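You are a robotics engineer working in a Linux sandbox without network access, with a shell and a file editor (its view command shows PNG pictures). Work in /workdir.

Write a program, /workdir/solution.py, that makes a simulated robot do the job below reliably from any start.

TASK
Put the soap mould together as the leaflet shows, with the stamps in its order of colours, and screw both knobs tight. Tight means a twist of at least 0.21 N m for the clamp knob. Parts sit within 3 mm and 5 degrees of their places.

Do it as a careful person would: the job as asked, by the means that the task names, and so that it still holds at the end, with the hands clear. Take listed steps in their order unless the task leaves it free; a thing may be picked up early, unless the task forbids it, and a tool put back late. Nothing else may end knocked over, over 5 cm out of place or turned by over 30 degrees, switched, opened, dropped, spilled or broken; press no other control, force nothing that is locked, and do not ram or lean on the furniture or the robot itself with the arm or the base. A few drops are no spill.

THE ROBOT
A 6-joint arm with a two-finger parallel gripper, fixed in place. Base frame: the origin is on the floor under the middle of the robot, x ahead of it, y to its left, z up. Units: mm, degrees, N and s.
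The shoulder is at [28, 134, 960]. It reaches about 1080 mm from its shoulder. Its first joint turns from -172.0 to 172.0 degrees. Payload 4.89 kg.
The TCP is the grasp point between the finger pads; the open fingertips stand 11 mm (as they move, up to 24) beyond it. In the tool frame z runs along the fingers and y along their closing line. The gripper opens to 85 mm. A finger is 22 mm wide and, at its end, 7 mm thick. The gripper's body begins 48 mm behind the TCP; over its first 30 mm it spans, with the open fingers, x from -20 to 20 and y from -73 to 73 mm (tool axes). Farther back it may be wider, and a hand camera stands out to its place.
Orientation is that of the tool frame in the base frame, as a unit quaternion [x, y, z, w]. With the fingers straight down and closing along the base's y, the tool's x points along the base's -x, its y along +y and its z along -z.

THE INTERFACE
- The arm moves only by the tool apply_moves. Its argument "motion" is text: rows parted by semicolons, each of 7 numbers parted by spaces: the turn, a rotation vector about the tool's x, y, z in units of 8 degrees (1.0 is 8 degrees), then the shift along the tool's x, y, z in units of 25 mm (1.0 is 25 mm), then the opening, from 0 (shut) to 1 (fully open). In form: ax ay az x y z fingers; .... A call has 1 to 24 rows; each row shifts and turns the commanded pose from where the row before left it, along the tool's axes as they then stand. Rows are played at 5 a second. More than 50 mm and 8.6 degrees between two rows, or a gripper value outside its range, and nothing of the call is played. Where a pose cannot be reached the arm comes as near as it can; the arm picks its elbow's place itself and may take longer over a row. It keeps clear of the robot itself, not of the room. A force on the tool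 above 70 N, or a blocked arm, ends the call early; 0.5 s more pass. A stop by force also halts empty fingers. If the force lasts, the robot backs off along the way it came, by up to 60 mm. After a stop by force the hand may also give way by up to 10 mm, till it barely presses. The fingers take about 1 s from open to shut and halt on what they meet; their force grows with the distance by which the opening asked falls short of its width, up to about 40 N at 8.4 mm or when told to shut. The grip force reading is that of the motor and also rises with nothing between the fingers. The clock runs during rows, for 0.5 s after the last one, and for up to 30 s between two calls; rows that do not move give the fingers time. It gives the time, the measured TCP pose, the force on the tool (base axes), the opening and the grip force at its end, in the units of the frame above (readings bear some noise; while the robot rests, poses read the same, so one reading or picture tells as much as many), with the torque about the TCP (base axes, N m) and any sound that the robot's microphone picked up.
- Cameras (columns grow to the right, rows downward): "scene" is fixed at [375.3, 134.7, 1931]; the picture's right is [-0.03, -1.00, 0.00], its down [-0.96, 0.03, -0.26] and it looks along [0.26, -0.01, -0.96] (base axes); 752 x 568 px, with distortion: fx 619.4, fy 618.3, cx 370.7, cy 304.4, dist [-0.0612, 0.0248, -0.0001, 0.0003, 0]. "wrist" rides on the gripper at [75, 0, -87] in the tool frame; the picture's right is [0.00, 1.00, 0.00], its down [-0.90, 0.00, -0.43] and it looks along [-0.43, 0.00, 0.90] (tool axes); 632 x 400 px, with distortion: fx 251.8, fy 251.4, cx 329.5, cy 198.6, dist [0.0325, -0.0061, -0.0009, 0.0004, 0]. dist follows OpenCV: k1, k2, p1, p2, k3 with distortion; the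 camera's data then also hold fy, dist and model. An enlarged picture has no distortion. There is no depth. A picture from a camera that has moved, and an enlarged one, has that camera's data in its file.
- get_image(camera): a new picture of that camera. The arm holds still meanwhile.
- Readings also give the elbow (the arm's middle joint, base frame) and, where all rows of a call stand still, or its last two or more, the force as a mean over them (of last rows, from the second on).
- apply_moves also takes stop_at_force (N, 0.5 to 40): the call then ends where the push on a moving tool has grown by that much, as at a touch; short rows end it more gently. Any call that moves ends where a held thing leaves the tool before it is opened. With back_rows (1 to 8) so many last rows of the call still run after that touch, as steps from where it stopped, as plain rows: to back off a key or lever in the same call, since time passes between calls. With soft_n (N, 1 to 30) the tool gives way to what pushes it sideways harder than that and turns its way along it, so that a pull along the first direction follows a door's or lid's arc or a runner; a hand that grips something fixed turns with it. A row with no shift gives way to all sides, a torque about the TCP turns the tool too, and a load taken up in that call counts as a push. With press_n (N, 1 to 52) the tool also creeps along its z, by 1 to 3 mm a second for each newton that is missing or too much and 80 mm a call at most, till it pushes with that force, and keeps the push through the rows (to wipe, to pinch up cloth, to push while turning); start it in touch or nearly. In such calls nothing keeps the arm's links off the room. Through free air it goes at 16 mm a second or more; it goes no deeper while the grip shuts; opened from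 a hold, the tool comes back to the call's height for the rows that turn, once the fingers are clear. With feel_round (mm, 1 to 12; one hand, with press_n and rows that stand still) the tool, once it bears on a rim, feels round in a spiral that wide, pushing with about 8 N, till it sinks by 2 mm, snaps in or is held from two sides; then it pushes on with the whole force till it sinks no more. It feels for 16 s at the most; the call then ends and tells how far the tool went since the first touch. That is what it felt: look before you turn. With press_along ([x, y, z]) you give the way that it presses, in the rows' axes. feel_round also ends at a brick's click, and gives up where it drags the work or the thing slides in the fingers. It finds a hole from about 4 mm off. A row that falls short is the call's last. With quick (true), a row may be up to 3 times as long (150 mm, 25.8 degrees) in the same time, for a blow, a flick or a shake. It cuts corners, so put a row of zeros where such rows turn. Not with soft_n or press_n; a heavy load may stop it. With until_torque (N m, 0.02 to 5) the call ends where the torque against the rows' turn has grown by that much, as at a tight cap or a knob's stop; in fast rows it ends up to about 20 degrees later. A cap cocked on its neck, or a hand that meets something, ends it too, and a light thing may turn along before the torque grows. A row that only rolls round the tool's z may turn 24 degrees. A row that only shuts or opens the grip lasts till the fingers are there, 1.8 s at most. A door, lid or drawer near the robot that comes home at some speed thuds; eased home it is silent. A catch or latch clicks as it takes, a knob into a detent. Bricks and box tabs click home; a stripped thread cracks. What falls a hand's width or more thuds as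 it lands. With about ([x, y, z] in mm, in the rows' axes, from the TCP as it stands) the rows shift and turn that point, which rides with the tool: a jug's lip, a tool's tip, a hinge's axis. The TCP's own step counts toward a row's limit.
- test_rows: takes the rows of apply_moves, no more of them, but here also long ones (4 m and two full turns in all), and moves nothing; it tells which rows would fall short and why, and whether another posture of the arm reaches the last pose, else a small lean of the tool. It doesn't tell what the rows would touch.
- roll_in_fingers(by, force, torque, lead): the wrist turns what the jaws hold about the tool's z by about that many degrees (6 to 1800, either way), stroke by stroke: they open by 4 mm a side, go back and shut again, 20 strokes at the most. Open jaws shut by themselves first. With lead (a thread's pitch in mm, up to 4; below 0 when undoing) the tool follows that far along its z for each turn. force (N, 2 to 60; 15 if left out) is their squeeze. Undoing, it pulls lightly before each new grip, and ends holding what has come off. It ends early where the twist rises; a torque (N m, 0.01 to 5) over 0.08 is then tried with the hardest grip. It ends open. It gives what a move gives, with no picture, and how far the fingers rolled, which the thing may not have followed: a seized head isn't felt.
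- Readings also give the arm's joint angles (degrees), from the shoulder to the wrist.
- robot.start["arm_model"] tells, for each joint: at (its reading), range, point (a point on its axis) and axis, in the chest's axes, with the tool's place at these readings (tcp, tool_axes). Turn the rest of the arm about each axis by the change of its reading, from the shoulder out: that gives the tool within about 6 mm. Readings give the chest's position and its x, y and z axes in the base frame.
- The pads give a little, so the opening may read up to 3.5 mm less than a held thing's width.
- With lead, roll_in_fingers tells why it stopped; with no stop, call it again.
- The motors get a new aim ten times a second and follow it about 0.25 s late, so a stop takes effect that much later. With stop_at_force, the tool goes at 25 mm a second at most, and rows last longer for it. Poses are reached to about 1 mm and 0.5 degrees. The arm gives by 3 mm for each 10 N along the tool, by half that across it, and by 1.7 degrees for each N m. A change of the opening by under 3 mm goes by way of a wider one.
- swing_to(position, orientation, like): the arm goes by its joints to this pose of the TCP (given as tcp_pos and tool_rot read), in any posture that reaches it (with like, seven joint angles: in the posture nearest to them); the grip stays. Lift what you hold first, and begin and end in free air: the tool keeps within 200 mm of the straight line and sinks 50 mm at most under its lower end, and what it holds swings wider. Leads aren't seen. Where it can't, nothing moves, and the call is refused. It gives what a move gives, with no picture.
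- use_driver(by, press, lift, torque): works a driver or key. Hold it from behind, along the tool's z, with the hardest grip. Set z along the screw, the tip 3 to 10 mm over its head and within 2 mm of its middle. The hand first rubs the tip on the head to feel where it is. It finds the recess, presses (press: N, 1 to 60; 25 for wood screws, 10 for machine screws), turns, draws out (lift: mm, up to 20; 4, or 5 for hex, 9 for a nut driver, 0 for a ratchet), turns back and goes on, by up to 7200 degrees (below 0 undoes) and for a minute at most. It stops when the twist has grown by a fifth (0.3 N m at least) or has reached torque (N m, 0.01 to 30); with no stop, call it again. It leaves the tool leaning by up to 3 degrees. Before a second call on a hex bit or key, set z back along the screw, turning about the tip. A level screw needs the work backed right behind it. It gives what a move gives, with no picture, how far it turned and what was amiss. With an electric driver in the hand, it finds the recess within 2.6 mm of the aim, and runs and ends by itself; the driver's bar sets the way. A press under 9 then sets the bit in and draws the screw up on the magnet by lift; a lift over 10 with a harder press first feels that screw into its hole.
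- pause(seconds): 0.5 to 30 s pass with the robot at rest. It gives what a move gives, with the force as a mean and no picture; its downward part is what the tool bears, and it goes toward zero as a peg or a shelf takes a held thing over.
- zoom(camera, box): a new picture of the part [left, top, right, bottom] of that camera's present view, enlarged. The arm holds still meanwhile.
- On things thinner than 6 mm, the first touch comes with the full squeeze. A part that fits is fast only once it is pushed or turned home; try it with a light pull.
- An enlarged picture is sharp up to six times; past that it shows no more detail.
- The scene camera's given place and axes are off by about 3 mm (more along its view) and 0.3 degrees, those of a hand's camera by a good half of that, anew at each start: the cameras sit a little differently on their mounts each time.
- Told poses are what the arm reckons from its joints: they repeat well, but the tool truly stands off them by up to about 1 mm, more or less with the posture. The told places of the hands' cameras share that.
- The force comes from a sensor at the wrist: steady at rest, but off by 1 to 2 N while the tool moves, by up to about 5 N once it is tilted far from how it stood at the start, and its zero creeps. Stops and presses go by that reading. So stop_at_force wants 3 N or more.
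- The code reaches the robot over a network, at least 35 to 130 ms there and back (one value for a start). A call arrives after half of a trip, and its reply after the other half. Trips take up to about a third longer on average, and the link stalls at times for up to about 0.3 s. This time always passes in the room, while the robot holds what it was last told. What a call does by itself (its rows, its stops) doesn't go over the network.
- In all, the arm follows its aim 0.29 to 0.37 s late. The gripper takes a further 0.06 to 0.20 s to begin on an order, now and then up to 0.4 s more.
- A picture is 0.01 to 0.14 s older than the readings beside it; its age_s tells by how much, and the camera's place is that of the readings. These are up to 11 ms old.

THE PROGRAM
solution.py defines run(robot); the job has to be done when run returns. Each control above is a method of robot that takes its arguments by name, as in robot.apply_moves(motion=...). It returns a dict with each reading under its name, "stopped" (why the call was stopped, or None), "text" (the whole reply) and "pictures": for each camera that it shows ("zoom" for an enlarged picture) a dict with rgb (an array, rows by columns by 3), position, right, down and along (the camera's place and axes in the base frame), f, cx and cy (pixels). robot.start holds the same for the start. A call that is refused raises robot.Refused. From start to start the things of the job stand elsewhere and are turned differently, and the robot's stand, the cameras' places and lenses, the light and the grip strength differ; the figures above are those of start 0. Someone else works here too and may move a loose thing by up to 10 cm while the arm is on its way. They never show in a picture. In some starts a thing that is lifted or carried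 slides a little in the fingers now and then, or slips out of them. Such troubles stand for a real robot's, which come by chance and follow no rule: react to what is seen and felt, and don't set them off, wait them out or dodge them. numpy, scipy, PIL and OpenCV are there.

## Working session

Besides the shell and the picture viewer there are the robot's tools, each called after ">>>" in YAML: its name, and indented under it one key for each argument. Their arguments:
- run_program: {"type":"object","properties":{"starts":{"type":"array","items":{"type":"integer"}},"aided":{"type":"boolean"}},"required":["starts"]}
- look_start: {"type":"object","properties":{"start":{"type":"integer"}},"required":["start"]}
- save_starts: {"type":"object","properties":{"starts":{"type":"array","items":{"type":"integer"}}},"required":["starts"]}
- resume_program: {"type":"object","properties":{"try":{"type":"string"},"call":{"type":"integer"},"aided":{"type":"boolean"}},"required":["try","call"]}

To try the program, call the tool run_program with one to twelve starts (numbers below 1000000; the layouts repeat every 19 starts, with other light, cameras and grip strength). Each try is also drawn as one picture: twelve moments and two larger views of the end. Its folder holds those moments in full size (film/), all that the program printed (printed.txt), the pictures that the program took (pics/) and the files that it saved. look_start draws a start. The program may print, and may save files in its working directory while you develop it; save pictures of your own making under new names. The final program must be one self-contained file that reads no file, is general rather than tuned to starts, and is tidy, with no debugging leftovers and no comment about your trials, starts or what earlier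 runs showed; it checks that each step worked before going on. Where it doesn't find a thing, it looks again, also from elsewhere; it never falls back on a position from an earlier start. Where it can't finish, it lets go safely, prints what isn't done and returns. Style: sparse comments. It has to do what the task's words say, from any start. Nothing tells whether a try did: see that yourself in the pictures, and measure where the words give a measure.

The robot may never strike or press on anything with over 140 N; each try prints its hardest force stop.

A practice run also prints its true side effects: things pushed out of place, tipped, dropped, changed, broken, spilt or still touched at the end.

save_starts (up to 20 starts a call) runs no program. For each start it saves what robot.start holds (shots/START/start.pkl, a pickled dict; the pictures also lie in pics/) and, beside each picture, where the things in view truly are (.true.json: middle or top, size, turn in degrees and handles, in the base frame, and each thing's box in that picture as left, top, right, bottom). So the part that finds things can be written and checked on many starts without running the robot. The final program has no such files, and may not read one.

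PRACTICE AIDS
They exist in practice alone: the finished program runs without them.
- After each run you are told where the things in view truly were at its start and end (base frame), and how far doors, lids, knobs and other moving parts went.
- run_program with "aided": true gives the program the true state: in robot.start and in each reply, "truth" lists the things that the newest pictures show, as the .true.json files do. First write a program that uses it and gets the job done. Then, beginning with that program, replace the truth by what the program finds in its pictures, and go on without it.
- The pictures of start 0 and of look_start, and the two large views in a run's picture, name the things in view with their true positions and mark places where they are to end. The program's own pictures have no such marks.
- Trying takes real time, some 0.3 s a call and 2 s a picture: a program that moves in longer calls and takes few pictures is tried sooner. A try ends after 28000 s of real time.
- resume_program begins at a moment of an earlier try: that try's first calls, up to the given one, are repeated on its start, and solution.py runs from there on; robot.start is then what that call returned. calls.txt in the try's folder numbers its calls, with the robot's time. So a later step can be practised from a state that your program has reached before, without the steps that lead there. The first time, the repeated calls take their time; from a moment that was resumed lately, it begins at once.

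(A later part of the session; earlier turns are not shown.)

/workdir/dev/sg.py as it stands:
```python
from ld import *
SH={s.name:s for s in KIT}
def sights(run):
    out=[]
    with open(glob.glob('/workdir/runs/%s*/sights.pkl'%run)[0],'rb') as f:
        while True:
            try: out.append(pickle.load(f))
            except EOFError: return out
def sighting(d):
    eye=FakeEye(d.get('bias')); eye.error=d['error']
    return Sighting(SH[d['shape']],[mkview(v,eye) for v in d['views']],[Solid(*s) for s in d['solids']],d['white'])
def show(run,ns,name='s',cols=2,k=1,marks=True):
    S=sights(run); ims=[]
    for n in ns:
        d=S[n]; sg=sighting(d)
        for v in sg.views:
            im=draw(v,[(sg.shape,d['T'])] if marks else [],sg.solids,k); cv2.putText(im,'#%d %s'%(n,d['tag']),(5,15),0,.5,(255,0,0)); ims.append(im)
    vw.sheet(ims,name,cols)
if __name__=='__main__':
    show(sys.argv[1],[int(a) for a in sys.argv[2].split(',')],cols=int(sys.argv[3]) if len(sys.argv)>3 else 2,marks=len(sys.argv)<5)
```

>>> run_program:
  starts: [190,191,193,195,197,198,199,200,201,205,207,214]

```text
start 190: the program ran to its end; ended at 1389 s after 798 calls; force stops 0; side effects: none; picture: runs/034_start190/film.png
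truly, at the start (base frame, mm): mould side middle [689.0, 108.0, 771.0], turned 89.0 degrees; mould end middle [726.0, 628.0, 765.0], turned 55.0 degrees; clamp bar middle [815.0, -225.0, 759.0], turned -90.0 degrees; mould side middle [615.0, 125.0, 771.0], turned -90.0 degrees; mould end middle [853.0, 543.0, 769.0], turned 94.0 degrees; clamp bar middle [900.0, -338.0, 751.0], turned 134.0 degrees; long divider middle [755.0, 427.0, 769.0], turned 0.0 degrees; short divider middle [755.0, 466.0, 769.0], turned 0.0 degrees; short divider middle [755.0, 505.0, 769.0], turned 0.0 degrees; short divider middle [755.0, 544.0, 769.0], turned 0.0 degrees; flower stamp middle [801.0, -147.0, 755.0], turned 61.0 degrees; star stamp middle [651.0, -426.0, 746.0], turned -119.0 degrees; ring stamp middle [579.0, -259.0, 755.0], turned -43.0 degrees; pearl stamp middle [1020.0, -183.0, 746.0], turned -11.0 degrees; ring stamp middle [601.0, -173.0, 755.0], turned 128.0 degrees; pearl stamp middle [720.0, -399.0, 746.0], turned -21.0 degrees
truly, at the end (base frame, mm): mould side middle [893.0, 125.0, 784.0], turned 90.0 degrees; mould end middle [815.0, 248.0, 787.0], turned -180.0 degrees; clamp bar middle [814.0, 265.0, 809.0], turned -90.0 degrees; mould side middle [737.0, 125.0, 784.0], turned -90.0 degrees; mould end middle [815.0, 2.0, 787.0], turned 0.0 degrees; clamp bar middle [815.0, -14.0, 809.0], turned 90.0 degrees; long divider middle [815.0, 125.0, 787.0], turned -90.0 degrees; short divider middle [815.0, 125.0, 787.0], turned 0.0 degrees; short divider middle [815.0, 185.0, 787.0], turned 0.0 degrees; short divider middle [815.0, 65.0, 787.0], turned -180.0 degrees; flower stamp middle [852.0, 215.0, 773.0], turned 76.0 degrees; star stamp middle [778.0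, 35.0, 773.0], turned -79.0 degrees; ring stamp middle [778.0, 215.0, 773.0], turned 2.0 degrees; pearl stamp middle [852.0, 35.0, 773.0], turned -47.0 degrees; ring stamp middle [852.0, 95.0, 773.0], turned 173.0 degrees; pearl stamp middle [778.0, 155.0, 773.0], turned 24.0 degrees
the move ended early: stopped in row 16: the held thing left the tool; the commanded pose is now the measured one; trying again
a yellow stamp is not where it was; trying again
a yellow stamp is not where it was; trying again
the fingers met something on their way in; trying again
the move ended early: stopped in row 7: the held thing left the tool; the commanded pose is now the measured one; trying again
The mould is together and both knobs are tight.

start 191: the program ran to its end; ended at 1266 s after 704 calls; force stops 0; side effects: none; picture: runs/034_start191/film.png
truly, at the start (base frame, mm): mould side middle [517.0, 325.0, 771.0], turned -90.0 degrees; mould end middle [605.0, 540.0, 769.0], turned 0.0 degrees; clamp bar middle [665.0, -25.0, 759.0], turned -90.0 degrees; mould side middle [465.0, 325.0, 771.0], turned -90.0 degrees; mould end middle [605.0, 584.0, 769.0], turned 0.0 degrees; clamp bar middle [643.0, -177.0, 755.0], turned -154.0 degrees; long divider middle [605.0, 627.0, 769.0], turned 0.0 degrees; short divider middle [605.0, 666.0, 769.0], turned 0.0 degrees; short divider middle [605.0, 705.0, 769.0], turned 0.0 degrees; short divider middle [605.0, 744.0, 769.0], turned 0.0 degrees; flower stamp middle [840.0, -156.0, 746.0], turned -116.0 degrees; star stamp middle [442.0, 108.0, 755.0], turned 147.0 degrees; ring stamp middle [426.0, -60.0, 755.0], turned -179.0 degrees; pearl stamp middle [620.0, 99.0, 755.0], turned -97.0 degrees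; ring stamp middle [430.0, 2.0, 755.0], turned 123.0 degrees; pearl stamp middle [413.0, 283.0, 751.0], turned 115.0 degrees
truly, at the end (base frame, mm): mould side middle [743.0, 325.0, 784.0], turned 90.0 degrees; mould end middle [665.0, 448.0, 787.0], turned -180.0 degrees; clamp bar middle [664.0, 464.0, 809.0], turned -90.0 degrees; mould side middle [587.0, 325.0, 784.0], turned -90.0 degrees; mould end middle [666.0, 202.0, 787.0], turned 0.0 degrees; clamp bar middle [665.0, 185.0, 809.0], turned -90.0 degrees; long divider middle [665.0, 325.0, 787.0], turned 90.0 degrees; short divider middle [665.0, 325.0, 787.0], turned 0.0 degrees; short divider middle [665.0, 385.0, 787.0], turned 0.0 degrees; short divider middle [665.0, 265.0, 787.0], turned 0.0 degrees; flower stamp middle [628.0, 295.0, 773.0], turned -86.0 degrees; star stamp middle [702.0, 355.0, 773.0], turned 177.0 degrees; ring stamp middle [627.0, 414.0, 773.0], turned -119.0 degrees; pearl stamp middle [702.0, 235.0, 773.0], turned -81.0 degrees; ring stamp middle [702.0, 295.0, 773.0], turned 153.0 degrees; pearl stamp middle [628.0, 355.0, 773.0], turned 101.0 degrees
a yellow stamp is not where it was; trying again
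a yellow stamp is not where it was; trying again
The mould is together and both knobs are tight.

start 193: the program ran to its end; ended at 1416 s after 772 calls; force stops 0; side effects: none; picture: runs/034_start193/film.png
truly, at the start (base frame, mm): mould side middle [617.0, 175.0, 771.0], turned -90.0 degrees; mould end middle [705.0, 390.0, 769.0], turned 0.0 degrees; clamp bar middle [902.0, -168.0, 755.0], turned -77.0 degrees; mould side middle [565.0, 175.0, 771.0], turned -90.0 degrees; mould end middle [717.0, 655.0, 745.0], turned 176.0 degrees; clamp bar middle [765.0, -241.0, 759.0], turned -90.0 degrees; long divider middle [705.0, 477.0, 769.0], turned 0.0 degrees; short divider middle [705.0, 516.0, 769.0], turned 0.0 degrees; short divider middle [705.0, 555.0, 769.0], turned 0.0 degrees; short divider middle [705.0, 594.0, 769.0], turned 0.0 degrees; flower stamp middle [771.0, -364.0, 746.0], turned -113.0 degrees; star stamp middle [593.0, -240.0, 755.0], turned -166.0 degrees; ring stamp middle [637.0, -354.0, 746.0], turned -149.0 degrees; pearl stamp middle [543.0, -109.0, 755.0], turned -8.0 degrees; ring stamp middle [507.0, 24.0, 746.0], turned -21.0 degrees; pearl stamp middle [516.0, 167.0, 752.0], turned -90.0 degrees
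truly, at the end (base frame, mm): mould side middle [843.0, 176.0, 784.0], turned 90.0 degrees; mould end middle [765.0, 299.0, 787.0], turned 180.0 degrees; clamp bar middle [765.0, 315.0, 809.0], turned -90.0 degrees; mould side middle [687.0, 176.0, 784.0], turned -90.0 degrees; mould end middle [765.0, 52.0, 787.0], turned -180.0 degrees; clamp bar middle [764.0, 36.0, 809.0], turned -90.0 degrees; long divider middle [765.0, 176.0, 787.0], turned 90.0 degrees; short divider middle [765.0, 176.0, 787.0], turned 0.0 degrees; short divider middle [765.0, 236.0, 787.0], turned 0.0 degrees; short divider middle [765.0, 116.0, 787.0], turned 0.0 degrees; flower stamp middle [728.0, 145.0, 773.0], turned -82.0 degrees; star stamp middle [802.0, 205.0, 773.0], turned -136.0 degrees; ring stamp middle [728.0, 265.0, 773.0], turned -89.0 degrees; pearl stamp middle [728.0, 205.0, 773.0], turned 22.0 degrees; ring stamp middle [802.0, 146.0, 773.0], turned -21.0 degrees; pearl stamp middle [802.0, 86.0, 773.0], turned -90.0 degrees
a yellow stamp is not where it was; trying again
a yellow stamp is not where it was; trying again
The mould is together and both knobs are tight.

start 195: the program ran to its end; ended at 1381 s after 788 calls; force stops 0; side effects: none; picture: runs/034_start195/film.png
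truly, at the start (base frame, mm): mould side middle [452.0, 220.0, 746.0], turned -90.0 degrees; mould end middle [655.0, 390.0, 769.0], turned 0.0 degrees; clamp bar middle [715.0, -175.0, 759.0], turned -90.0 degrees; mould side middle [515.0, 175.0, 771.0], turned -90.0 degrees; mould end middle [682.0, 681.0, 745.0], turned 29.0 degrees; clamp bar middle [715.0, -241.0, 759.0], turned -90.0 degrees; long divider middle [655.0, 477.0, 769.0], turned 0.0 degrees; short divider middle [655.0, 516.0, 769.0], turned 0.0 degrees; short divider middle [655.0, 555.0, 769.0], turned 0.0 degrees; short divider middle [655.0, 594.0, 769.0], turned 0.0 degrees; flower stamp middle [656.0, -332.0, 746.0], turned -71.0 degrees; star stamp middle [586.0, 45.0, 755.0], turned 174.0 degrees; ring stamp middle [730.0, -375.0, 746.0], turned -26.0 degrees; pearl stamp middle [584.0, 125.0, 755.0], turned -105.0 degrees; ring stamp middle [958.0, -65.0, 746.0], turned 42.0 degrees; pearl stamp middle [457.0, -2.0, 746.0], turned 52.0 degrees
truly, at the end (base frame, mm): mould side middle [637.0, 175.0, 784.0], turned -90.0 degrees; mould end middle [715.0, 298.0, 787.0], turned -180.0 degrees; clamp bar middle [715.0, 314.0, 809.0], turned -89.0 degrees; mould side middle [793.0, 175.0, 784.0], turned 90.0 degrees; mould end middle [715.0, 52.0, 787.0], turned 0.0 degrees; clamp bar middle [716.0, 36.0, 809.0], turned -90.0 degrees; long divider middle [715.0, 175.0, 787.0], turned 90.0 degrees; short divider middle [715.0, 175.0, 787.0], turned 0.0 degrees; short divider middle [715.0, 235.0, 787.0], turned 0.0 degrees; short divider middle [715.0, 115.0, 787.0], turned 0.0 degrees; flower stamp middle [679.0, 145.0, 773.0], turned -25.0 degrees; star stamp middle [752.0, 205.0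, 773.0], turned -170.0 degrees; ring stamp middle [678.0, 265.0, 773.0], turned 35.0 degrees; pearl stamp middle [752.0, 85.0, 773.0], turned -104.0 degrees; ring stamp middle [752.0, 145.0, 773.0], turned 88.0 degrees; pearl stamp middle [678.0, 205.0, 773.0], turned 53.0 degrees
a yellow stamp is not where it was; trying again
a yellow stamp is not where it was; trying again
The mould is together and both knobs are tight.

start 197: the program ran to its end; ended at 1365 s after 690 calls; force stops 0; side effects: none; picture: runs/034_start197/film.png
truly, at the start (base frame, mm): mould side middle [617.0, 275.0, 771.0], turned -90.0 degrees; mould end middle [705.0, 490.0, 769.0], turned 0.0 degrees; clamp bar middle [765.0, -75.0, 759.0], turned -90.0 degrees; mould side middle [565.0, 275.0, 771.0], turned -90.0 degrees; mould end middle [705.0, 534.0, 769.0], turned 0.0 degrees; clamp bar middle [682.0, -234.0, 755.0], turned -176.0 degrees; long divider middle [705.0, 577.0, 769.0], turned 0.0 degrees; short divider middle [705.0, 616.0, 769.0], turned 0.0 degrees; short divider middle [705.0, 655.0, 769.0], turned 0.0 degrees; short divider middle [705.0, 694.0, 769.0], turned 0.0 degrees; flower stamp middle [522.0, 40.0, 754.0], turned 14.0 degrees; star stamp middle [526.0, -153.0, 755.0], turned 165.0 degrees; ring stamp middle [645.0, 58.0, 755.0], turned -64.0 degrees; pearl stamp middle [732.0, -14.0, 755.0], turned 48.0 degrees; ring stamp middle [602.0, -173.0, 755.0], turned 149.0 degrees; pearl stamp middle [774.0, 53.0, 755.0], turned -40.0 degrees
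truly, at the end (base frame, mm): mould side middle [843.0, 275.0, 784.0], turned 90.0 degrees; mould end middle [765.0, 398.0, 787.0], turned -180.0 degrees; clamp bar middle [765.0, 414.0, 809.0], turned -90.0 degrees; mould side middle [687.0, 275.0, 784.0], turned -90.0 degrees; mould end middle [766.0, 152.0, 787.0], turned 0.0 degrees; clamp bar middle [765.0, 136.0, 809.0], turned -90.0 degrees; long divider middle [765.0, 275.0, 787.0], turned 90.0 degrees; short divider middle [765.0, 275.0, 787.0], turned 0.0 degrees; short divider middle [765.0, 335.0, 787.0], turned -180.0 degrees; short divider middle [765.0, 215.0, 787.0], turned -180.0 degrees; flower stamp middle [802.0, 366.0, 773.0], turned 25.0 degrees; star stamp middle [729.0, 185.0, 773.0], turned -165.0 degrees; ring stamp middle [802.0, 246.0, 773.0], turned -33.0 degrees; pearl stamp middle [728.0, 305.0, 773.0], turned 79.0 degrees; ring stamp middle [728.0, 365.0, 773.0], turned -166.0 degrees; pearl stamp middle [802.0, 185.0, 773.0], turned -25.0 degrees
The mould is together and both knobs are tight.

start 198: the program ran to its end; ended at 1310 s after 748 calls; force stops 0; side effects: none; picture: runs/034_start198/film.png
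truly, at the start (base frame, mm): mould side middle [667.0, 125.0, 771.0], turned -90.0 degrees; mould end middle [755.0, 340.0, 769.0], turned 0.0 degrees; clamp bar middle [815.0, -225.0, 759.0], turned -90.0 degrees; mould side middle [619.0, 221.0, 771.0], turned -85.0 degrees; mould end middle [748.0, 625.0, 765.0], turned 49.0 degrees; clamp bar middle [815.0, -291.0, 759.0], turned -90.0 degrees; long divider middle [755.0, 427.0, 769.0], turned 0.0 degrees; short divider middle [755.0, 466.0, 769.0], turned 0.0 degrees; short divider middle [755.0, 505.0, 769.0], turned 0.0 degrees; short divider middle [755.0, 544.0, 769.0], turned 0.0 degrees; flower stamp middle [741.0, -161.0, 755.0], turned -143.0 degrees; star stamp middle [541.0, 19.0, 746.0], turned 107.0 degrees; ring stamp middle [571.0, -382.0, 746.0], turned -6.0 degrees; pearl stamp middle [653.0, -301.0, 755.0], turned 13.0 degrees; ring stamp middle [869.0, -85.0, 755.0], turned -2.0 degrees; pearl stamp middle [649.0, -65.0, 755.0], turned -10.0 degrees
truly, at the end (base frame, mm): mould side middle [893.0, 125.0, 784.0], turned 90.0 degrees; mould end middle [815.0, 248.0, 787.0], turned -180.0 degrees; clamp bar middle [815.0, 264.0, 809.0], turned -90.0 degrees; mould side middle [737.0, 125.0, 784.0], turned -90.0 degrees; mould end middle [815.0, 2.0, 787.0], turned 0.0 degrees; clamp bar middle [815.0, -15.0, 809.0], turned -90.0 degrees; long divider middle [815.0, 125.0, 787.0], turned -90.0 degrees; short divider middle [815.0, 125.0, 787.0], turned 0.0 degrees; short divider middle [815.0, 65.0, 787.0], turned 0.0 degrees; short divider middle [815.0, 185.0, 787.0], turned 0.0 degrees; flower stamp middle [852.0, 215.0, 773.0], turned -113.0 degrees; star stamp middle [778.0,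 35.0, 773.0], turned 107.0 degrees; ring stamp middle [778.0, 215.0, 773.0], turned 39.0 degrees; pearl stamp middle [778.0, 155.0, 773.0], turned 58.0 degrees; ring stamp middle [852.0, 95.0, 773.0], turned -2.0 degrees; pearl stamp middle [852.0, 35.0, 773.0], turned -40.0 degrees
the long divider has slid in the fingers; trying again
the short divider has slid in the fingers; trying again
The mould is together and both knobs are tight.

start 199: the program ran to its end; ended at 1350 s after 706 calls; force stops 0; side effects: none; picture: runs/034_start199/film.png
truly, at the start (base frame, mm): mould side middle [430.0, 364.0, 771.0], turned 88.0 degrees; mould end middle [605.0, 540.0, 769.0], turned 0.0 degrees; clamp bar middle [665.0, -25.0, 759.0], turned -90.0 degrees; mould side middle [493.0, 258.0, 771.0], turned 91.0 degrees; mould end middle [605.0, 584.0, 769.0], turned 0.0 degrees; clamp bar middle [713.0, -97.0, 755.0], turned 82.0 degrees; long divider middle [605.0, 627.0, 769.0], turned 0.0 degrees; short divider middle [605.0, 666.0, 769.0], turned 0.0 degrees; short divider middle [605.0, 705.0, 769.0], turned 0.0 degrees; short divider middle [605.0, 744.0, 769.0], turned 0.0 degrees; flower stamp middle [621.0, -222.0, 746.0], turned -90.0 degrees; star stamp middle [420.0, -47.0, 754.0], turned 100.0 degrees; pearl stamp middle [793.0, 52.0, 752.0], turned -26.0 degrees; ring stamp middle [394.0, 151.0, 746.0], turned -116.0 degrees; pearl stamp middle [482.0, -197.0, 746.0], turned 18.0 degrees; flower stamp middle [536.0, -71.0, 755.0], turned 5.0 degrees
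truly, at the end (base frame, mm): mould side middle [587.0, 325.0, 784.0], turned -90.0 degrees; mould end middle [665.0, 448.0, 787.0], turned -180.0 degrees; clamp bar middle [665.0, 464.0, 809.0], turned -90.0 degrees; mould side middle [742.0, 325.0, 784.0], turned 90.0 degrees; mould end middle [665.0, 202.0, 787.0], turned 0.0 degrees; clamp bar middle [664.0, 186.0, 809.0], turned 90.0 degrees; long divider middle [665.0, 325.0, 787.0], turned 90.0 degrees; short divider middle [665.0, 325.0, 787.0], turned 0.0 degrees; short divider middle [665.0, 385.0, 787.0], turned 0.0 degrees; short divider middle [665.0, 265.0, 787.0], turned 0.0 degrees; flower stamp middle [628.0, 295.0, 773.0], turned -45.0 degrees; star stamp middle [628.0, 235.0, 773.0], turned 160.0 degrees; ring stamp middle [628.0, 415.0, 773.0], turned 89.0 degrees; pearl stamp middle [701.0, 235.0, 773.0], turned -10.0 degrees; ring stamp middle [702.0, 295.0, 773.0], turned -117.0 degrees; pearl stamp middle [628.0, 355.0, 773.0], turned 81.0 degrees
a green stamp is not where it was; trying again
a green stamp is not where it was; trying again
The mould is together and both knobs are tight.

start 200: the program ran to its end; ended at 1310 s after 673 calls; force stops 0; side effects: none; picture: runs/034_start200/film.png
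truly, at the start (base frame, mm): mould side middle [467.0, 125.0, 771.0], turned -90.0 degrees; mould end middle [555.0, 340.0, 769.0], turned 0.0 degrees; clamp bar middle [615.0, -225.0, 759.0], turned -90.0 degrees; mould side middle [415.0, 125.0, 771.0], turned -90.0 degrees; mould end middle [555.0, 384.0, 769.0], turned 0.0 degrees; clamp bar middle [615.0, -291.0, 759.0], turned -90.0 degrees; long divider middle [555.0, 427.0, 769.0], turned 0.0 degrees; short divider middle [555.0, 466.0, 769.0], turned 0.0 degrees; short divider middle [555.0, 505.0, 769.0], turned 0.0 degrees; short divider middle [555.0, 544.0, 769.0], turned 0.0 degrees; flower stamp middle [362.0, -140.0, 751.0], turned -2.0 degrees; star stamp middle [364.0, 99.0, 752.0], turned 98.0 degrees; ring stamp middle [363.0, -211.0, 751.0], turned -37.0 degrees; pearl stamp middle [685.0, -130.0, 755.0], turned 75.0 degrees; ring stamp middle [749.0, -227.0, 751.0], turned 45.0 degrees; pearl stamp middle [483.0, -203.0, 755.0], turned -27.0 degrees
truly, at the end (base frame, mm): mould side middle [693.0, 125.0, 784.0], turned 90.0 degrees; mould end middle [615.0, 249.0, 787.0], turned -180.0 degrees; clamp bar middle [615.0, 264.0, 809.0], turned -90.0 degrees; mould side middle [537.0, 125.0, 784.0], turned -90.0 degrees; mould end middle [615.0, 3.0, 787.0], turned 0.0 degrees; clamp bar middle [615.0, -14.0, 809.0], turned -90.0 degrees; long divider middle [615.0, 125.0, 787.0], turned -90.0 degrees; short divider middle [615.0, 126.0, 787.0], turned 0.0 degrees; short divider middle [615.0, 186.0, 787.0], turned 0.0 degrees; short divider middle [615.0, 65.0, 787.0], turned 0.0 degrees; flower stamp middle [652.0, 216.0, 773.0], turned 26.0 degrees; star stamp middle [652.0, 156.0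, 773.0], turned 99.0 degrees; ring stamp middle [578.0, 215.0, 773.0], turned -4.0 degrees; pearl stamp middle [652.0, 35.0, 773.0], turned 106.0 degrees; ring stamp middle [652.0, 95.0, 773.0], turned 74.0 degrees; pearl stamp middle [578.0, 155.0, 773.0], turned 19.0 degrees
The mould is together and both knobs are tight.

start 201: the program ran to its end; ended at 1419 s after 816 calls; force stops 0; side effects: none; picture: runs/034_start201/film.png
truly, at the start (base frame, mm): mould side middle [386.0, 333.0, 771.0], turned 91.0 degrees; mould end middle [591.0, 491.0, 769.0], turned -180.0 degrees; clamp bar middle [662.0, -10.0, 759.0], turned 3.0 degrees; mould side middle [415.0, 275.0, 771.0], turned -90.0 degrees; mould end middle [555.0, 534.0, 769.0], turned 0.0 degrees; clamp bar middle [624.0, -282.0, 750.0], turned 47.0 degrees; long divider middle [555.0, 577.0, 769.0], turned 0.0 degrees; short divider middle [555.0, 616.0, 769.0], turned 0.0 degrees; short divider middle [555.0, 655.0, 769.0], turned 0.0 degrees; short divider middle [555.0, 694.0, 769.0], turned 0.0 degrees; flower stamp middle [743.0, -42.0, 752.0], turned 8.0 degrees; star stamp middle [386.0, -224.0, 746.0], turned 119.0 degrees; ring stamp middle [427.0, -142.0, 755.0], turned -173.0 degrees; pearl stamp middle [722.0, 28.0, 755.0], turned -149.0 degrees; ring stamp middle [357.0, 38.0, 746.0], turned 61.0 degrees; pearl stamp middle [470.0, -218.0, 746.0], turned 77.0 degrees
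truly, at the end (base frame, mm): mould side middle [537.0, 275.0, 784.0], turned -90.0 degrees; mould end middle [615.0, 398.0, 787.0], turned 180.0 degrees; clamp bar middle [614.0, 414.0, 809.0], turned 90.0 degrees; mould side middle [693.0, 275.0, 784.0], turned 90.0 degrees; mould end middle [615.0, 152.0, 787.0], turned 0.0 degrees; clamp bar middle [615.0, 136.0, 809.0], turned 90.0 degrees; long divider middle [615.0, 275.0, 787.0], turned 90.0 degrees; short divider middle [615.0, 275.0, 787.0], turned 0.0 degrees; short divider middle [615.0, 215.0, 787.0], turned 180.0 degrees; short divider middle [615.0, 335.0, 787.0], turned 0.0 degrees; flower stamp middle [578.0, 246.0, 773.0], turned 38.0 degrees; star stamp middle [577.0, 186.0, 773.0], turned 179.0 degrees; ring stamp middle [578.0, 366.0, 773.0], turned -98.0 degrees; pearl stamp middle [652.0, 185.0, 773.0], turned -134.0 degrees; ring stamp middle [652.0, 245.0, 773.0], turned 76.0 degrees; pearl stamp middle [577.0, 306.0, 773.0], turned 141.0 degrees
the move ended early: stopped in row 7: the held thing left the tool; the commanded pose is now the measured one; trying again
the move ended early: stopped in row 10: the held thing left the tool; the commanded pose is now the measured one; trying again
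The mould is together and both knobs are tight.

start 205: the program ran to its end; ended at 1436 s after 799 calls; force stops 0; side effects: none; picture: runs/034_start205/film.png
truly, at the start (base frame, mm): mould side middle [517.0, 225.0, 771.0], turned -90.0 degrees; mould end middle [681.0, 417.0, 769.0], turned -1.0 degrees; clamp bar middle [665.0, -125.0, 759.0], turned -90.0 degrees; mould side middle [485.0, 221.0, 771.0], turned 92.0 degrees; mould end middle [605.0, 484.0, 769.0], turned 0.0 degrees; clamp bar middle [665.0, -191.0, 759.0], turned -90.0 degrees; long divider middle [605.0, 527.0, 769.0], turned 0.0 degrees; short divider middle [605.0, 566.0, 769.0], turned 0.0 degrees; short divider middle [605.0, 605.0, 769.0], turned 0.0 degrees; short divider middle [605.0, 644.0, 769.0], turned 0.0 degrees; flower stamp middle [509.0, -311.0, 746.0], turned -64.0 degrees; star stamp middle [566.0, 19.0, 755.0], turned -42.0 degrees; ring stamp middle [412.0, -41.0, 751.0], turned -111.0 degrees; pearl stamp middle [590.0, -57.0, 755.0], turned 107.0 degrees; ring stamp middle [653.0, -72.0, 755.0], turned 167.0 degrees; pearl stamp middle [410.0, 64.0, 751.0], turned 25.0 degrees
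truly, at the end (base frame, mm): mould side middle [743.0, 225.0, 784.0], turned 90.0 degrees; mould end middle [665.0, 348.0, 787.0], turned -180.0 degrees; clamp bar middle [665.0, 363.0, 809.0], turned -90.0 degrees; mould side middle [587.0, 225.0, 784.0], turned -90.0 degrees; mould end middle [665.0, 102.0, 787.0], turned 0.0 degrees; clamp bar middle [665.0, 86.0, 809.0], turned -90.0 degrees; long divider middle [665.0, 225.0, 787.0], turned 90.0 degrees; short divider middle [665.0, 225.0, 787.0], turned 0.0 degrees; short divider middle [665.0, 285.0, 787.0], turned 0.0 degrees; short divider middle [665.0, 165.0, 787.0], turned 0.0 degrees; flower stamp middle [628.0, 195.0, 773.0], turned -15.0 degrees; star stamp middle [628.0, 134.0, 773.0], turned 33.0 degrees; ring stamp middle [702.0, 195.0, 773.0], turned -112.0 degrees; pearl stamp middle [702.0, 135.0, 773.0], turned 122.0 degrees; ring stamp middle [628.0, 315.0, 773.0], turned -84.0 degrees; pearl stamp middle [628.0, 255.0, 773.0], turned 39.0 degrees
a blue stamp is not where it was; trying again
a blue stamp is not where it was; trying again
the blue stamp does not go in; trying again
the mould end has slid in the fingers; trying again
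The mould is together and both knobs are tight.

start 207: the program ran to its end; ended at 1235 s after 680 calls; force stops 0; side effects: none; picture: runs/034_start207/film.png
truly, at the start (base frame, mm): mould side middle [667.0, 225.0, 771.0], turned -90.0 degrees; mould end middle [755.0, 440.0, 769.0], turned 0.0 degrees; clamp bar middle [815.0, -125.0, 759.0], turned -90.0 degrees; mould side middle [615.0, 225.0, 771.0], turned -90.0 degrees; mould end middle [740.0, 412.0, 769.0], turned 179.0 degrees; clamp bar middle [907.0, -224.0, 751.0], turned -60.0 degrees; long divider middle [755.0, 527.0, 769.0], turned 0.0 degrees; short divider middle [755.0, 566.0, 769.0], turned 0.0 degrees; short divider middle [755.0, 605.0, 769.0], turned 0.0 degrees; short divider middle [755.0, 644.0, 769.0], turned 0.0 degrees; flower stamp middle [760.0, -217.0, 755.0], turned -73.0 degrees; star stamp middle [789.0, -9.0, 755.0], turned -21.0 degrees; ring stamp middle [713.0, -330.0, 746.0], turned -144.0 degrees; pearl stamp middle [737.0, -64.0, 755.0], turned 12.0 degrees; ring stamp middle [919.0, -13.0, 755.0], turned -70.0 degrees; pearl stamp middle [569.0, -107.0, 753.0], turned 139.0 degrees
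truly, at the end (base frame, mm): mould side middle [893.0, 225.0, 784.0], turned 90.0 degrees; mould end middle [815.0, 102.0, 787.0], turned 0.0 degrees; clamp bar middle [815.0, 365.0, 809.0], turned -90.0 degrees; mould side middle [737.0, 225.0, 784.0], turned -90.0 degrees; mould end middle [815.0, 348.0, 787.0], turned 180.0 degrees; clamp bar middle [815.0, 86.0, 809.0], turned -90.0 degrees; long divider middle [815.0, 225.0, 787.0], turned 90.0 degrees; short divider middle [815.0, 225.0, 787.0], turned 0.0 degrees; short divider middle [815.0, 285.0, 787.0], turned 0.0 degrees; short divider middle [815.0, 165.0, 787.0], turned 180.0 degrees; flower stamp middle [778.0, 195.0, 773.0], turned -43.0 degrees; star stamp middle [852.0, 255.0, 773.0], turned 8.0 degrees; ring stamp middle [778.0, 315.0, 773.0], turned -99.0 degrees; pearl stamp middle [852.0, 135.0, 773.0], turned 27.0 degrees; ring stamp middle [852.0, 195.0, 773.0], turned -54.0 degrees; pearl stamp middle [778.0, 255.0, 773.0], turned -175.0 degrees
The mould is together and both knobs are tight.

start 214: the program ran to its end; ended at 1421 s after 805 calls; force stops 0; side effects: none; picture: runs/034_start214/film.png
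truly, at the start (base frame, mm): mould side middle [452.0, 220.0, 746.0], turned -90.0 degrees; mould end middle [655.0, 390.0, 769.0], turned 0.0 degrees; clamp bar middle [715.0, -175.0, 759.0], turned -90.0 degrees; mould side middle [515.0, 175.0, 771.0], turned -90.0 degrees; mould end middle [682.0, 681.0, 745.0], turned 29.0 degrees; clamp bar middle [715.0, -241.0, 759.0], turned -90.0 degrees; long divider middle [655.0, 477.0, 769.0], turned 0.0 degrees; short divider middle [655.0, 516.0, 769.0], turned 0.0 degrees; short divider middle [655.0, 555.0, 769.0], turned 0.0 degrees; short divider middle [655.0, 594.0, 769.0], turned 0.0 degrees; flower stamp middle [656.0, -332.0, 746.0], turned -71.0 degrees; star stamp middle [586.0, 45.0, 755.0], turned 174.0 degrees; ring stamp middle [730.0, -375.0, 746.0], turned -26.0 degrees; pearl stamp middle [584.0, 125.0, 755.0], turned -105.0 degrees; ring stamp middle [958.0, -65.0, 746.0], turned 42.0 degrees; pearl stamp middle [457.0, -2.0, 746.0], turned 52.0 degrees
truly, at the end (base frame, mm): mould side middle [637.0, 176.0, 784.0], turned -90.0 degrees; mould end middle [715.0, 298.0, 787.0], turned 180.0 degrees; clamp bar middle [715.0, 314.0, 809.0], turned -90.0 degrees; mould side middle [792.0, 175.0, 784.0], turned 90.0 degrees; mould end middle [715.0, 52.0, 787.0], turned 0.0 degrees; clamp bar middle [715.0, 36.0, 809.0], turned -90.0 degrees; long divider middle [715.0, 176.0, 787.0], turned 90.0 degrees; short divider middle [715.0, 175.0, 787.0], turned 0.0 degrees; short divider middle [715.0, 235.0, 787.0], turned 0.0 degrees; short divider middle [715.0, 116.0, 787.0], turned 0.0 degrees; flower stamp middle [678.0, 146.0, 773.0], turned -28.0 degrees; star stamp middle [677.0, 85.0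, 773.0], turned -170.0 degrees; ring stamp middle [678.0, 265.0, 773.0], turned 44.0 degrees; pearl stamp middle [751.0, 85.0, 773.0], turned -105.0 degrees; ring stamp middle [751.0, 145.0, 773.0], turned 87.0 degrees; pearl stamp middle [677.0, 205.0, 773.0], turned 49.0 degrees
the move ended early: stopped in row 22: the held thing left the tool; the commanded pose is now the measured one; trying again
the pink stamp has left the fingers; trying again
The mould is together and both knobs are tight.
```

```bash
cd /workdir && for r in runs/034*; do echo == $r; grep -E "TROUBLE|roll_in|heard" $r/log.txt | sed 's/  */ /g' | cut -c1-170; done
```

```text
== runs/034_start190
 149 197.9 TROUBLE the move ended early: stopped in row 16: the held thing left the tool; the commanded pose is now the measured one
 271 355.9 TROUBLE a yellow stamp is not where it was
 277 363.8 TROUBLE a yellow stamp is not where it was
 398 511.7 TROUBLE the fingers met something on their way in
 686 907.9 TROUBLE the move ended early: stopped in row 7: the held thing left the tool; the commanded pose is now the measured one
 757 1123.7 roll_in_fingers {'stopped': 'the twist at the wrist rose to the torque asked for'} F [-0.5, 1.7, -0.3] w 44.8 0.0 z 847.7 xes: [[1.0, 0.0, 0.0], [0.0, 1.0, 0.
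 790 1337.5 roll_in_fingers {'stopped': 'the twist at the wrist rose to the torque asked for'} F [-0.4, 1.6, -0.6] w 44.8 0.0 z 849.0 xes: [[1.0, 0.0, 0.0], [0.0, 1.0, 0.
== runs/034_start191
 89 111.2 TROUBLE a yellow stamp is not where it was
 249 329.7 TROUBLE a yellow stamp is not where it was
 672 1011.6 roll_in_fingers {'stopped': 'the twist at the wrist rose to the torque asked for'} F [-0.2, 0.1, -0.3] w 44.6 0.0 z 846.1 xes: [[1.0, 0.0, 0.0], [0.0, 1.0, 0.
 700 1220.1 roll_in_fingers {'stopped': 'the twist at the wrist rose to the torque asked for'} F [-0.1, 0.5, 0.1] w 44.6 0.1 z 846.5 xes: [[1.0, 0.0, 0.0], [0.0, 1.0, 0.0
== runs/034_start193
 86 111.0 TROUBLE a yellow stamp is not where it was
 237 330.7 TROUBLE a yellow stamp is not where it was
 714 1113.4 roll_in_fingers {'stopped': 'the twist at the wrist rose to the torque asked for'} F [-0.5, 0.1, 1.7] w 44.8 0.0 z 847.6 xes: [[1.0, 0.0, 0.0], [0.0, 1.0, 0.0
 768 1368.4 roll_in_fingers {'stopped': 'the twist at the wrist rose to the torque asked for'} F [-0.2, -0.4, 1.4] w 44.8 0.0 z 848.0 xes: [[1.0, 0.0, 0.0], [0.0, 1.0, 0.
== runs/034_start195
 86 106.2 TROUBLE a yellow stamp is not where it was
 235 313.8 TROUBLE a yellow stamp is not where it was
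 751 1118.6 roll_in_fingers {'stopped': 'the twist at the wrist rose to the torque asked for'} F [0.1, 1.1, -0.2] w 44.6 0.1 z 847.9 xes: [[1.0, 0.0, 0.0], [0.0, 1.0, 0.0
 784 1335.5 roll_in_fingers {'stopped': 'the twist at the wrist rose to the torque asked for'} F [-0.1, 1.2, -0.7] w 44.6 0.0 z 847.8 xes: [[1.0, 0.0, 0.0], [0.0, 1.0, 0.
== runs/034_start197
 627 1055.8 roll_in_fingers {'stopped': 'the twist at the wrist rose to the torque asked for'} F [0.2, -1.3, -0.2] w 44.8 0.1 z 847.7 xes: [[1.0, 0.0, 0.0], [0.0, 1.0, 0.
 682 1314.3 roll_in_fingers {'stopped': 'the twist at the wrist rose to the torque asked for'} F [-0.1, -1.0, 0.1] w 44.4 0.1 z 848.6 xes: [[1.0, 0.0, 0.0], [0.0, 1.0, 0.
== runs/034_start198
 416 546.7 TROUBLE the long divider has slid in the fingers
 522 683.7 TROUBLE the short divider has slid in the fingers
 711 1054.5 roll_in_fingers {'stopped': 'the twist at the wrist rose to the torque asked for'} F [0.3, -0.7, -0.4] w 44.9 0.3 z 846.2 xes: [[1.0, 0.0, 0.0], [0.0, 1.0, 0.
 740 1259.3 roll_in_fingers {'stopped': 'the twist at the wrist rose to the torque asked for'} F [0.5, -1.1, 0.0] w 44.9 0.1 z 848.0 xes: [[1.0, 0.0, 0.0], [0.0, 1.0, 0.0
== runs/034_start199
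 191 265.2 TROUBLE a green stamp is not where it was
 196 272.4 TROUBLE a green stamp is not where it was
 669 1070.4 roll_in_fingers {'stopped': 'the twist at the wrist rose to the torque asked for'} F [1.3, 0.6, 1.1] w 44.9 0.1 z 847.7 xes: [[1.0, 0.0, 0.0], [0.0, 1.0, 0.0]
 698 1287.8 roll_in_fingers {'stopped': 'the twist at the wrist rose to the torque asked for'} F [0.8, 0.2, 0.6] w 44.0 0.2 z 846.1 xes: [[1.0, 0.0, 0.0], [0.0, 1.0, 0.0]
== runs/034_start200
 639 1041.6 roll_in_fingers {'stopped': 'the twist at the wrist rose to the torque asked for'} F [-1.4, -0.1, 0.8] w 44.8 0.0 z 847.1 xes: [[1.0, 0.0, 0.0], [0.0, 1.0, 0.
 665 1258.7 roll_in_fingers {'stopped': 'the twist at the wrist rose to the torque asked for'} F [-1.2, 0.1, 0.3] w 44.8 0.0 z 850.1 xes: [[1.0, 0.0, 0.0], [0.0, 1.0, 0.0
== runs/034_start201
 368 486.8 TROUBLE the move ended early: stopped in row 7: the held thing left the tool; the commanded pose is now the measured one
 504 651.6 TROUBLE the move ended early: stopped in row 10: the held thing left the tool; the commanded pose is now the measured one
 758 1130.8 roll_in_fingers {'stopped': 'the twist at the wrist rose to the torque asked for'} F [-0.8, 0.3, 1.9] w 44.9 0.2 z 846.8 xes: [[1.0, 0.0, 0.0], [0.0, 1.0, 0.0
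 808 1370.3 roll_in_fingers {'stopped': 'the twist at the wrist rose to the torque asked for'} F [-0.5, 0.5, 1.5] w 44.9 0.0 z 849.8 xes: [[1.0, 0.0, 0.0], [0.0, 1.0, 0.0
== runs/034_start205
 117 158.9 TROUBLE a blue stamp is not where it was
 169 228.8 TROUBLE a blue stamp is not where it was
 237 326.3 TROUBLE the blue stamp does not go in
 471 656.7 TROUBLE the mould end has slid in the fingers
 766 1178.7 roll_in_fingers {'stopped': 'the twist at the wrist rose to the torque asked for'} F [-0.5, -0.1, -0.2] w 44.9 0.0 z 846.7 xes: [[1.0, 0.0, 0.0], [0.0, 1.0, 0
 795 1389.8 roll_in_fingers {'stopped': 'the twist at the wrist rose to the torque asked for'} F [-0.4, -0.1, 0.3] w 44.9 0.1 z 846.0 xes: [[1.0, 0.0, 0.0], [0.0, 1.0, 0.
== runs/034_start207
 647 979.8 roll_in_fingers {'stopped': 'the twist at the wrist rose to the torque asked for'} F [-0.1, -0.8, -0.4] w 44.7 0.0 z 846.2 xes: [[1.0, 0.0, 0.0], [0.0, 1.0, 0.
 676 1188.5 roll_in_fingers {'stopped': 'the twist at the wrist rose to the torque asked for'} F [1.0, -0.1, 0.4] w 44.7 0.1 z 845.4 xes: [[1.0, 0.0, 0.0], [0.0, 1.0, 0.0
== runs/034_start214
 163 212.4 apply_moves {'stopped': 'stopped in row 22: the held thing left the tool; the commanded pose is now the measured one', 'heard': 'thud'} F [-0.3, 0.6, 0.8] w 0.
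 163 218.5 TROUBLE the move ended early: stopped in row 22: the held thing left the tool; the commanded pose is now the measured one
 254 331.6 TROUBLE the pink stamp has left the fingers
 771 1161.1 roll_in_fingers {'stopped': 'the twist at the wrist rose to the torque asked for'} F [-0.2, -0.5, -0.4] w 45.1 0.0 z 850.6 xes: [[1.0, 0.0, 0.0], [0.0, 1.0, 0
 801 1374.2 roll_in_fingers {'stopped': 'the twist at the wrist rose to the torque asked for'} F [0.4, 0.8, -0.3] w 45.1 0.1 z 847.1 xes: [[1.0, 0.0, 0.0], [0.0, 1.0, 0.0
```

View /workdir/runs/034_start214/film.png

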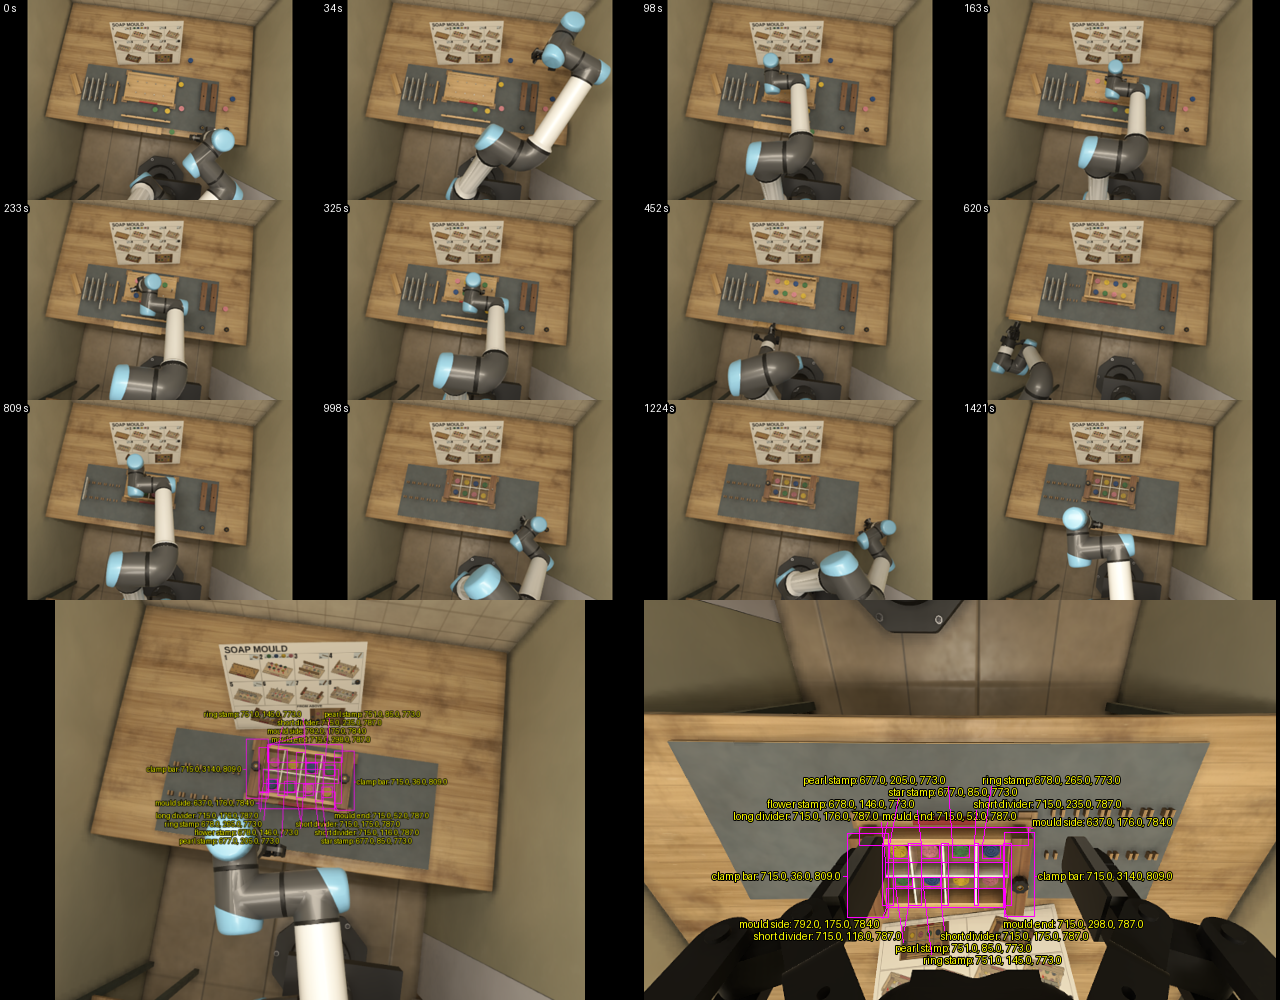

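```bash
cd /workdir && show(){ awk -v a=$2 -v b=$3 '$2>=a && $2<=b' runs/034_start$1/log.txt | sed 's/{.stopped.: "stopped in row \([0-9]*\): the force on the tool changed[^}]*}/row\1/; s/  */ /g' | grep -v "stock.* 0\.[0-5].$" | cut -c1-165; echo; }; show 190 490 545; show 205 295 365; show 214 310 362; show 193 1113 1215
```

```text
 389 496.0 inspect#63 mould end [ 37.8 417.7 2.5 -0.2 0.3 93.5] [-0.5 0.2 0.2] 0.90
 389 496.0 plan stage c9.9 play 14 tool [ 38.1 412.4 26.4 -179.8 27.7 -86.4] -> [-136.1 -516.2 16.8 180. 28. 44.9]
 392 503.1 pick#64 [-0.1 -0.3 0.1 0.1 -0.2 0.1] 0.96
 398 509.8 apply_moves row2 F [0.5, 1.1, 1.8] w 24.5 0.1 z 800.9
 398 511.7 TROUBLE the fingers met something on their way in
 404 519.6 inspect#65 mould end [ -89.3 502.8 -1.7 -177.5 -3.6 -125.3] [ 0.3 -0.6 -0.5] 0.95
 404 519.6 plan final c2.8 play 14 tool [-104.9 483. 28.4 177.5 3.6 54.7] -> [ 27.1 123. 48.5 180. -0.1 180. ]
 408 526.3 pick#66 [-0.1 -0.1 0.1 0. -0.1 -0. ] 0.66
 419 539.4 hold#67 [-0.2 0. -0.1 0.1 0. -0. ] 0.95 w 10.0 

 222 295.9 apply_moves row3 F [0.6, 0.3, 0.9] w 33.6 23.1 z 802.0
 224 301.6 apply_moves row3 F [-0.6, 0.1, 0.8] w 33.6 22.7 z 801.8
 224 302.9 push False [0.3 0.5 9.4] F [-0.6 0.1 0.8] w 33.6
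 227 306.1 hold#32 [ 0.1 -0. 0.1 -0. -0.6 -0. ] 0.71 w 33.6 
 232 312.2 apply_moves row4 F [-0.6, -0.1, 0.8] w 33.6 23.0 z 801.9
 234 318.0 apply_moves row3 F [0.2, 0.6, 0.3] w 33.6 23.3 z 801.9
 236 323.7 apply_moves row3 F [-0.2, 0.0, 1.0] w 33.6 23.0 z 801.9
 236 325.0 push False [ 0.1 -0.5 9.4] F [-0.2 0. 1. ] w 33.6
 237 326.3 TROUBLE the blue stamp does not go in
 241 335.8 hold#33 [-0. -0.1 0. 0. -0.5 0. ] 0.75 w 33.6 
 246 341.7 apply_moves row6 F [-0.3, 0.1, -0.2] w 33.6 23.3 z 769.1
 256 354.0 mould [665.3 224.6 766.4] -0.07
 260 360.4 inspect#34 blue stamp [ -24.2 -554.1 -20.7 -0.1 0. 45. ] [-6. 0.1 -3.3] 0.94
 260 360.4 plan final c2.1 play 14 tool [ -25.9 -552.4 1.1 -180. 14.1 135. ] -> [ -39.2 89.4 27.9 180. 14. -165. ]
 262 364.0 pick#35 [ 0.1 -0.6 -0. -0. -0. 0. ] 0.90

 247 320.1 hold#39 [-0.2 0.1 0. -0. -0. 0. ] 0.89 w 34.0 
 249 324.6 hold#40 [-0.1 0. 0.1 -0. 0. -0. ] 0.89 w 34.0 
 253 329.2 apply_moves {'stopped': 'stopped in row 3: the held thing left the tool; the commanded pose is now the measured one'} F [-0.3, 0.1, -0.1] w 0.0 16.3 z 803
 254 330.4 apply_moves row3 F [-0.1, 0.0, 0.7] w 0.0 16.4 z 803.3
 254 331.6 TROUBLE the pink stamp has left the fingers
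 272 341.5 stock#41 pink stamp [-36.9 -29.4 6.8 0.3 -0.9 0.2] 0.93
 272 341.5 stock#42 pink stamp [-37. -29.4 6.9 1.1 -0.3 -0.1] 0.93
 276 348.4 inspect#45 pink stamp [-36.9 -29.5 6.7 -0.3 0.5 0.2] [ 0.1 -0.1 -0.1] 0.91
 276 348.4 PLACE 7 yellow stamp
 280 353.0 inspect#46 yellow stamp [-128.7 -130. -11.2 -0.1 -0. 0. ] [0.4 0. 0.3] 0.94
 280 353.0 plan final c0.0 play 14 tool [-128.7 -130. 8.7 -179.9 0.1 165. ] -> [-37. -90. 25.9 180. -0. 180. ]
 282 355.2 pick#47 [-0.1 -0.1 -0.1 0. -0. 0. ] 0.90

 714 1113.4 roll_in_fingers {'stopped': 'the twist at the wrist rose to the torque asked for'} F [-0.5, 0.1, 1.7] w 44.8 0.0 z 847.6 xes: [[1.0, 0.0, 0.0], [0.0, 1.0
 717 1158.5 advance#115 [-0.7 -0. -1.4 -0.7 0.5 3.1] 0.93
 717 1158.5 PLACE 19 knob
 721 1163.8 inspect#116 knob [ 129.5 -245. -12.8 -2.3 34.8 -4. ] [ 1.4 -0. 0.9] 0.94
 721 1163.8 plan stage c3.7 play 14 tool [ 136.8 -244.7 6.5 -178.1 -6.8 177.1] -> [ -53.6 -306.5 11. 180. 28. 135. ]
 723 1166.3 pick#117 [-0.3 0.2 -0. 0. 0. -0.1] 0.94
 733 1180.3 hold#118 [ 0.2 0. -0.1 0. 0.2 -0.1] 0.94 w 29.6 
 735 1184.7 hold#119 [ 0.1 -0. -0.1 -0. 0.2 -0.1] 0.94 w 29.6 
 740 1191.5 apply_moves row7 F [-0.7, -0.5, 3.1] w 29.6 42.4 z 778.7
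 746 1201.5 inspect#120 knob [ -49.3 -309.9 -8.9 0. 0.1 -44.9] [ 0.5 0.1 -1.1] 0.96
 746 1201.5 plan final c0.0 play 14 tool [ -49.3 -309.9 8.6 180. -0.1 135.1] -> [ -0. -139. 78.6 -180. 0. -180. ]
 748 1204.4 pick#121 [ 0.2 -0.1 0.2 0. -0. 0. ] 0.94
```

```bash
cd /workdir && show(){ awk -v a=$2 -v b=$3 '$2>=a && $2<=b' runs/034_start$1/log.txt | sed 's/{.stopped.: "stopped in row \([0-9]*\): the force on the tool changed[^}]*}/row\1/; s/  */ /g' | grep -v "stock.* 0\.[0-5].$" | cut -c1-165; echo; }; show 205 226 296; show 205 364 385;  show 190 545 600; ./py dev/sg.py 034_start205 30,31,32,33 2
```

```text
 169 228.8 inspect#22 blue stamp [ -8.8 -299.9 -12. -0. 0. 0.1] [ 2.6 -3. -0.3] 0.14
 169 228.8 TROUBLE a blue stamp is not where it was
 185 235.8 stock#23 blue stamp [ 63.7 -272. -11.8 -0.1 0. 0.1] 0.94
 185 235.8 stock#24 blue stamp [ 63.1 -272. -0.3 -0.9 -4.9 0.1] 0.69
 189 241.8 inspect#27 blue stamp [ 63.5 -271.9 -11.7 0. -0. 0.1] [-0.2 0. 0. ] 0.94
 189 241.8 plan final c0.0 play 14 tool [ 63.5 -271.9 8.1 180. 0. 165.1] -> [ -37. 90. 25.9 180. -0. -165. ]
 191 244.1 pick#28 [-0. -0.3 0. -0. -0.1 0. ] 0.90
 201 257.2 hold#29 [-0.4 0. 0. 0. -0.1 0. ] 0.89 w 33.6 
 203 261.9 hold#30 [-0.2 0. -0. -0. -1.1 -0. ] 0.73 w 33.6 
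 208 268.1 apply_moves row3 F [0.1, 0.5, 0.0] w 33.6 22.5 z 802.3
 210 273.6 apply_moves row4 F [-0.7, 0.7, 0.6] w 33.6 22.6 z 802.0
 212 279.6 apply_moves row3 F [0.0, 0.4, 0.6] w 33.6 22.7 z 802.0
 212 280.8 push False [1. 0.1 9.6] F [0. 0.4 0.6] w 33.6
 215 284.2 hold#31 [ 0.1 0. 0.1 -0. -0.6 -0. ] 0.72 w 33.6 
 220 290.1 apply_moves row3 F [-0.3, 0.4, 0.3] w 33.6 23.0 z 802.0
 222 295.9 apply_moves row3 F [0.6, 0.3, 0.9] w 33.6 23.1 z 802.0

 262 364.0 pick#35 [ 0.1 -0.6 -0. -0. -0. 0. ] 0.90
 272 377.1 hold#36 [-0.2 0. 0.1 0.1 -0.4 -0. ] 0.89 w 33.6 
 274 382.7 hold#37 [-0.2 -0. 0.2 0. 0. -0. ] 0.88 w 33.6 

 422 546.0 hold#68 [-0.1 -0. 0. 0. -0. -0. ] 0.94 w 10.0 
 426 552.6 hold#69 [ 0. -0. 0.1 -0.1 0. -0. ] 0.94 w 10.0 
 426 552.6 tip True F [-0.2 0.3 -0.1] M [-0.04, 0.0, -0.01]
 427 555.7 push True [ 0.3 -0.4 -2.3] F [0. 0.7 0.3] w 10.0
 434 564.9 drop [-0.2]
 436 564.9 advance#70 [-0.4 0.6 0.3 -0.3 0.2 0.1] 0.94
 436 564.9 PLACE 11 mould end
 440 571.2 inspect#71 mould end [ 38.2 418.2 1.6 -0.5 -0. 93.7] [ 0.5 -0.1 -1. ] 0.98
 440 571.2 plan final c5.8 play 14 tool [ 41. 370.7 32.1 -179.5 14. -86.2] -> [ -47.5 -123. 50.5 180. 13.9 180. ]
 442 576.1 pick#72 [ 0.3 0.1 0.2 0.1 -0.1 -0.1] 0.96
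 450 584.7 hold#73 [-0.2 0.5 -0.6 -0.5 0.1 -0. ] 0.96 w 10.0 
 453 590.8 hold#74 [-0. 0. 0.1 0.1 -0. -0.1] 0.94 w 10.0 
 457 597.8 hold#75 [-0.1 -0.1 0.1 0.2 -0. 0. ] 0.88 w 10.0 
 457 597.8 tip True F [0. 0. 0.5] M [0.0, 0.04, -0.02]
```

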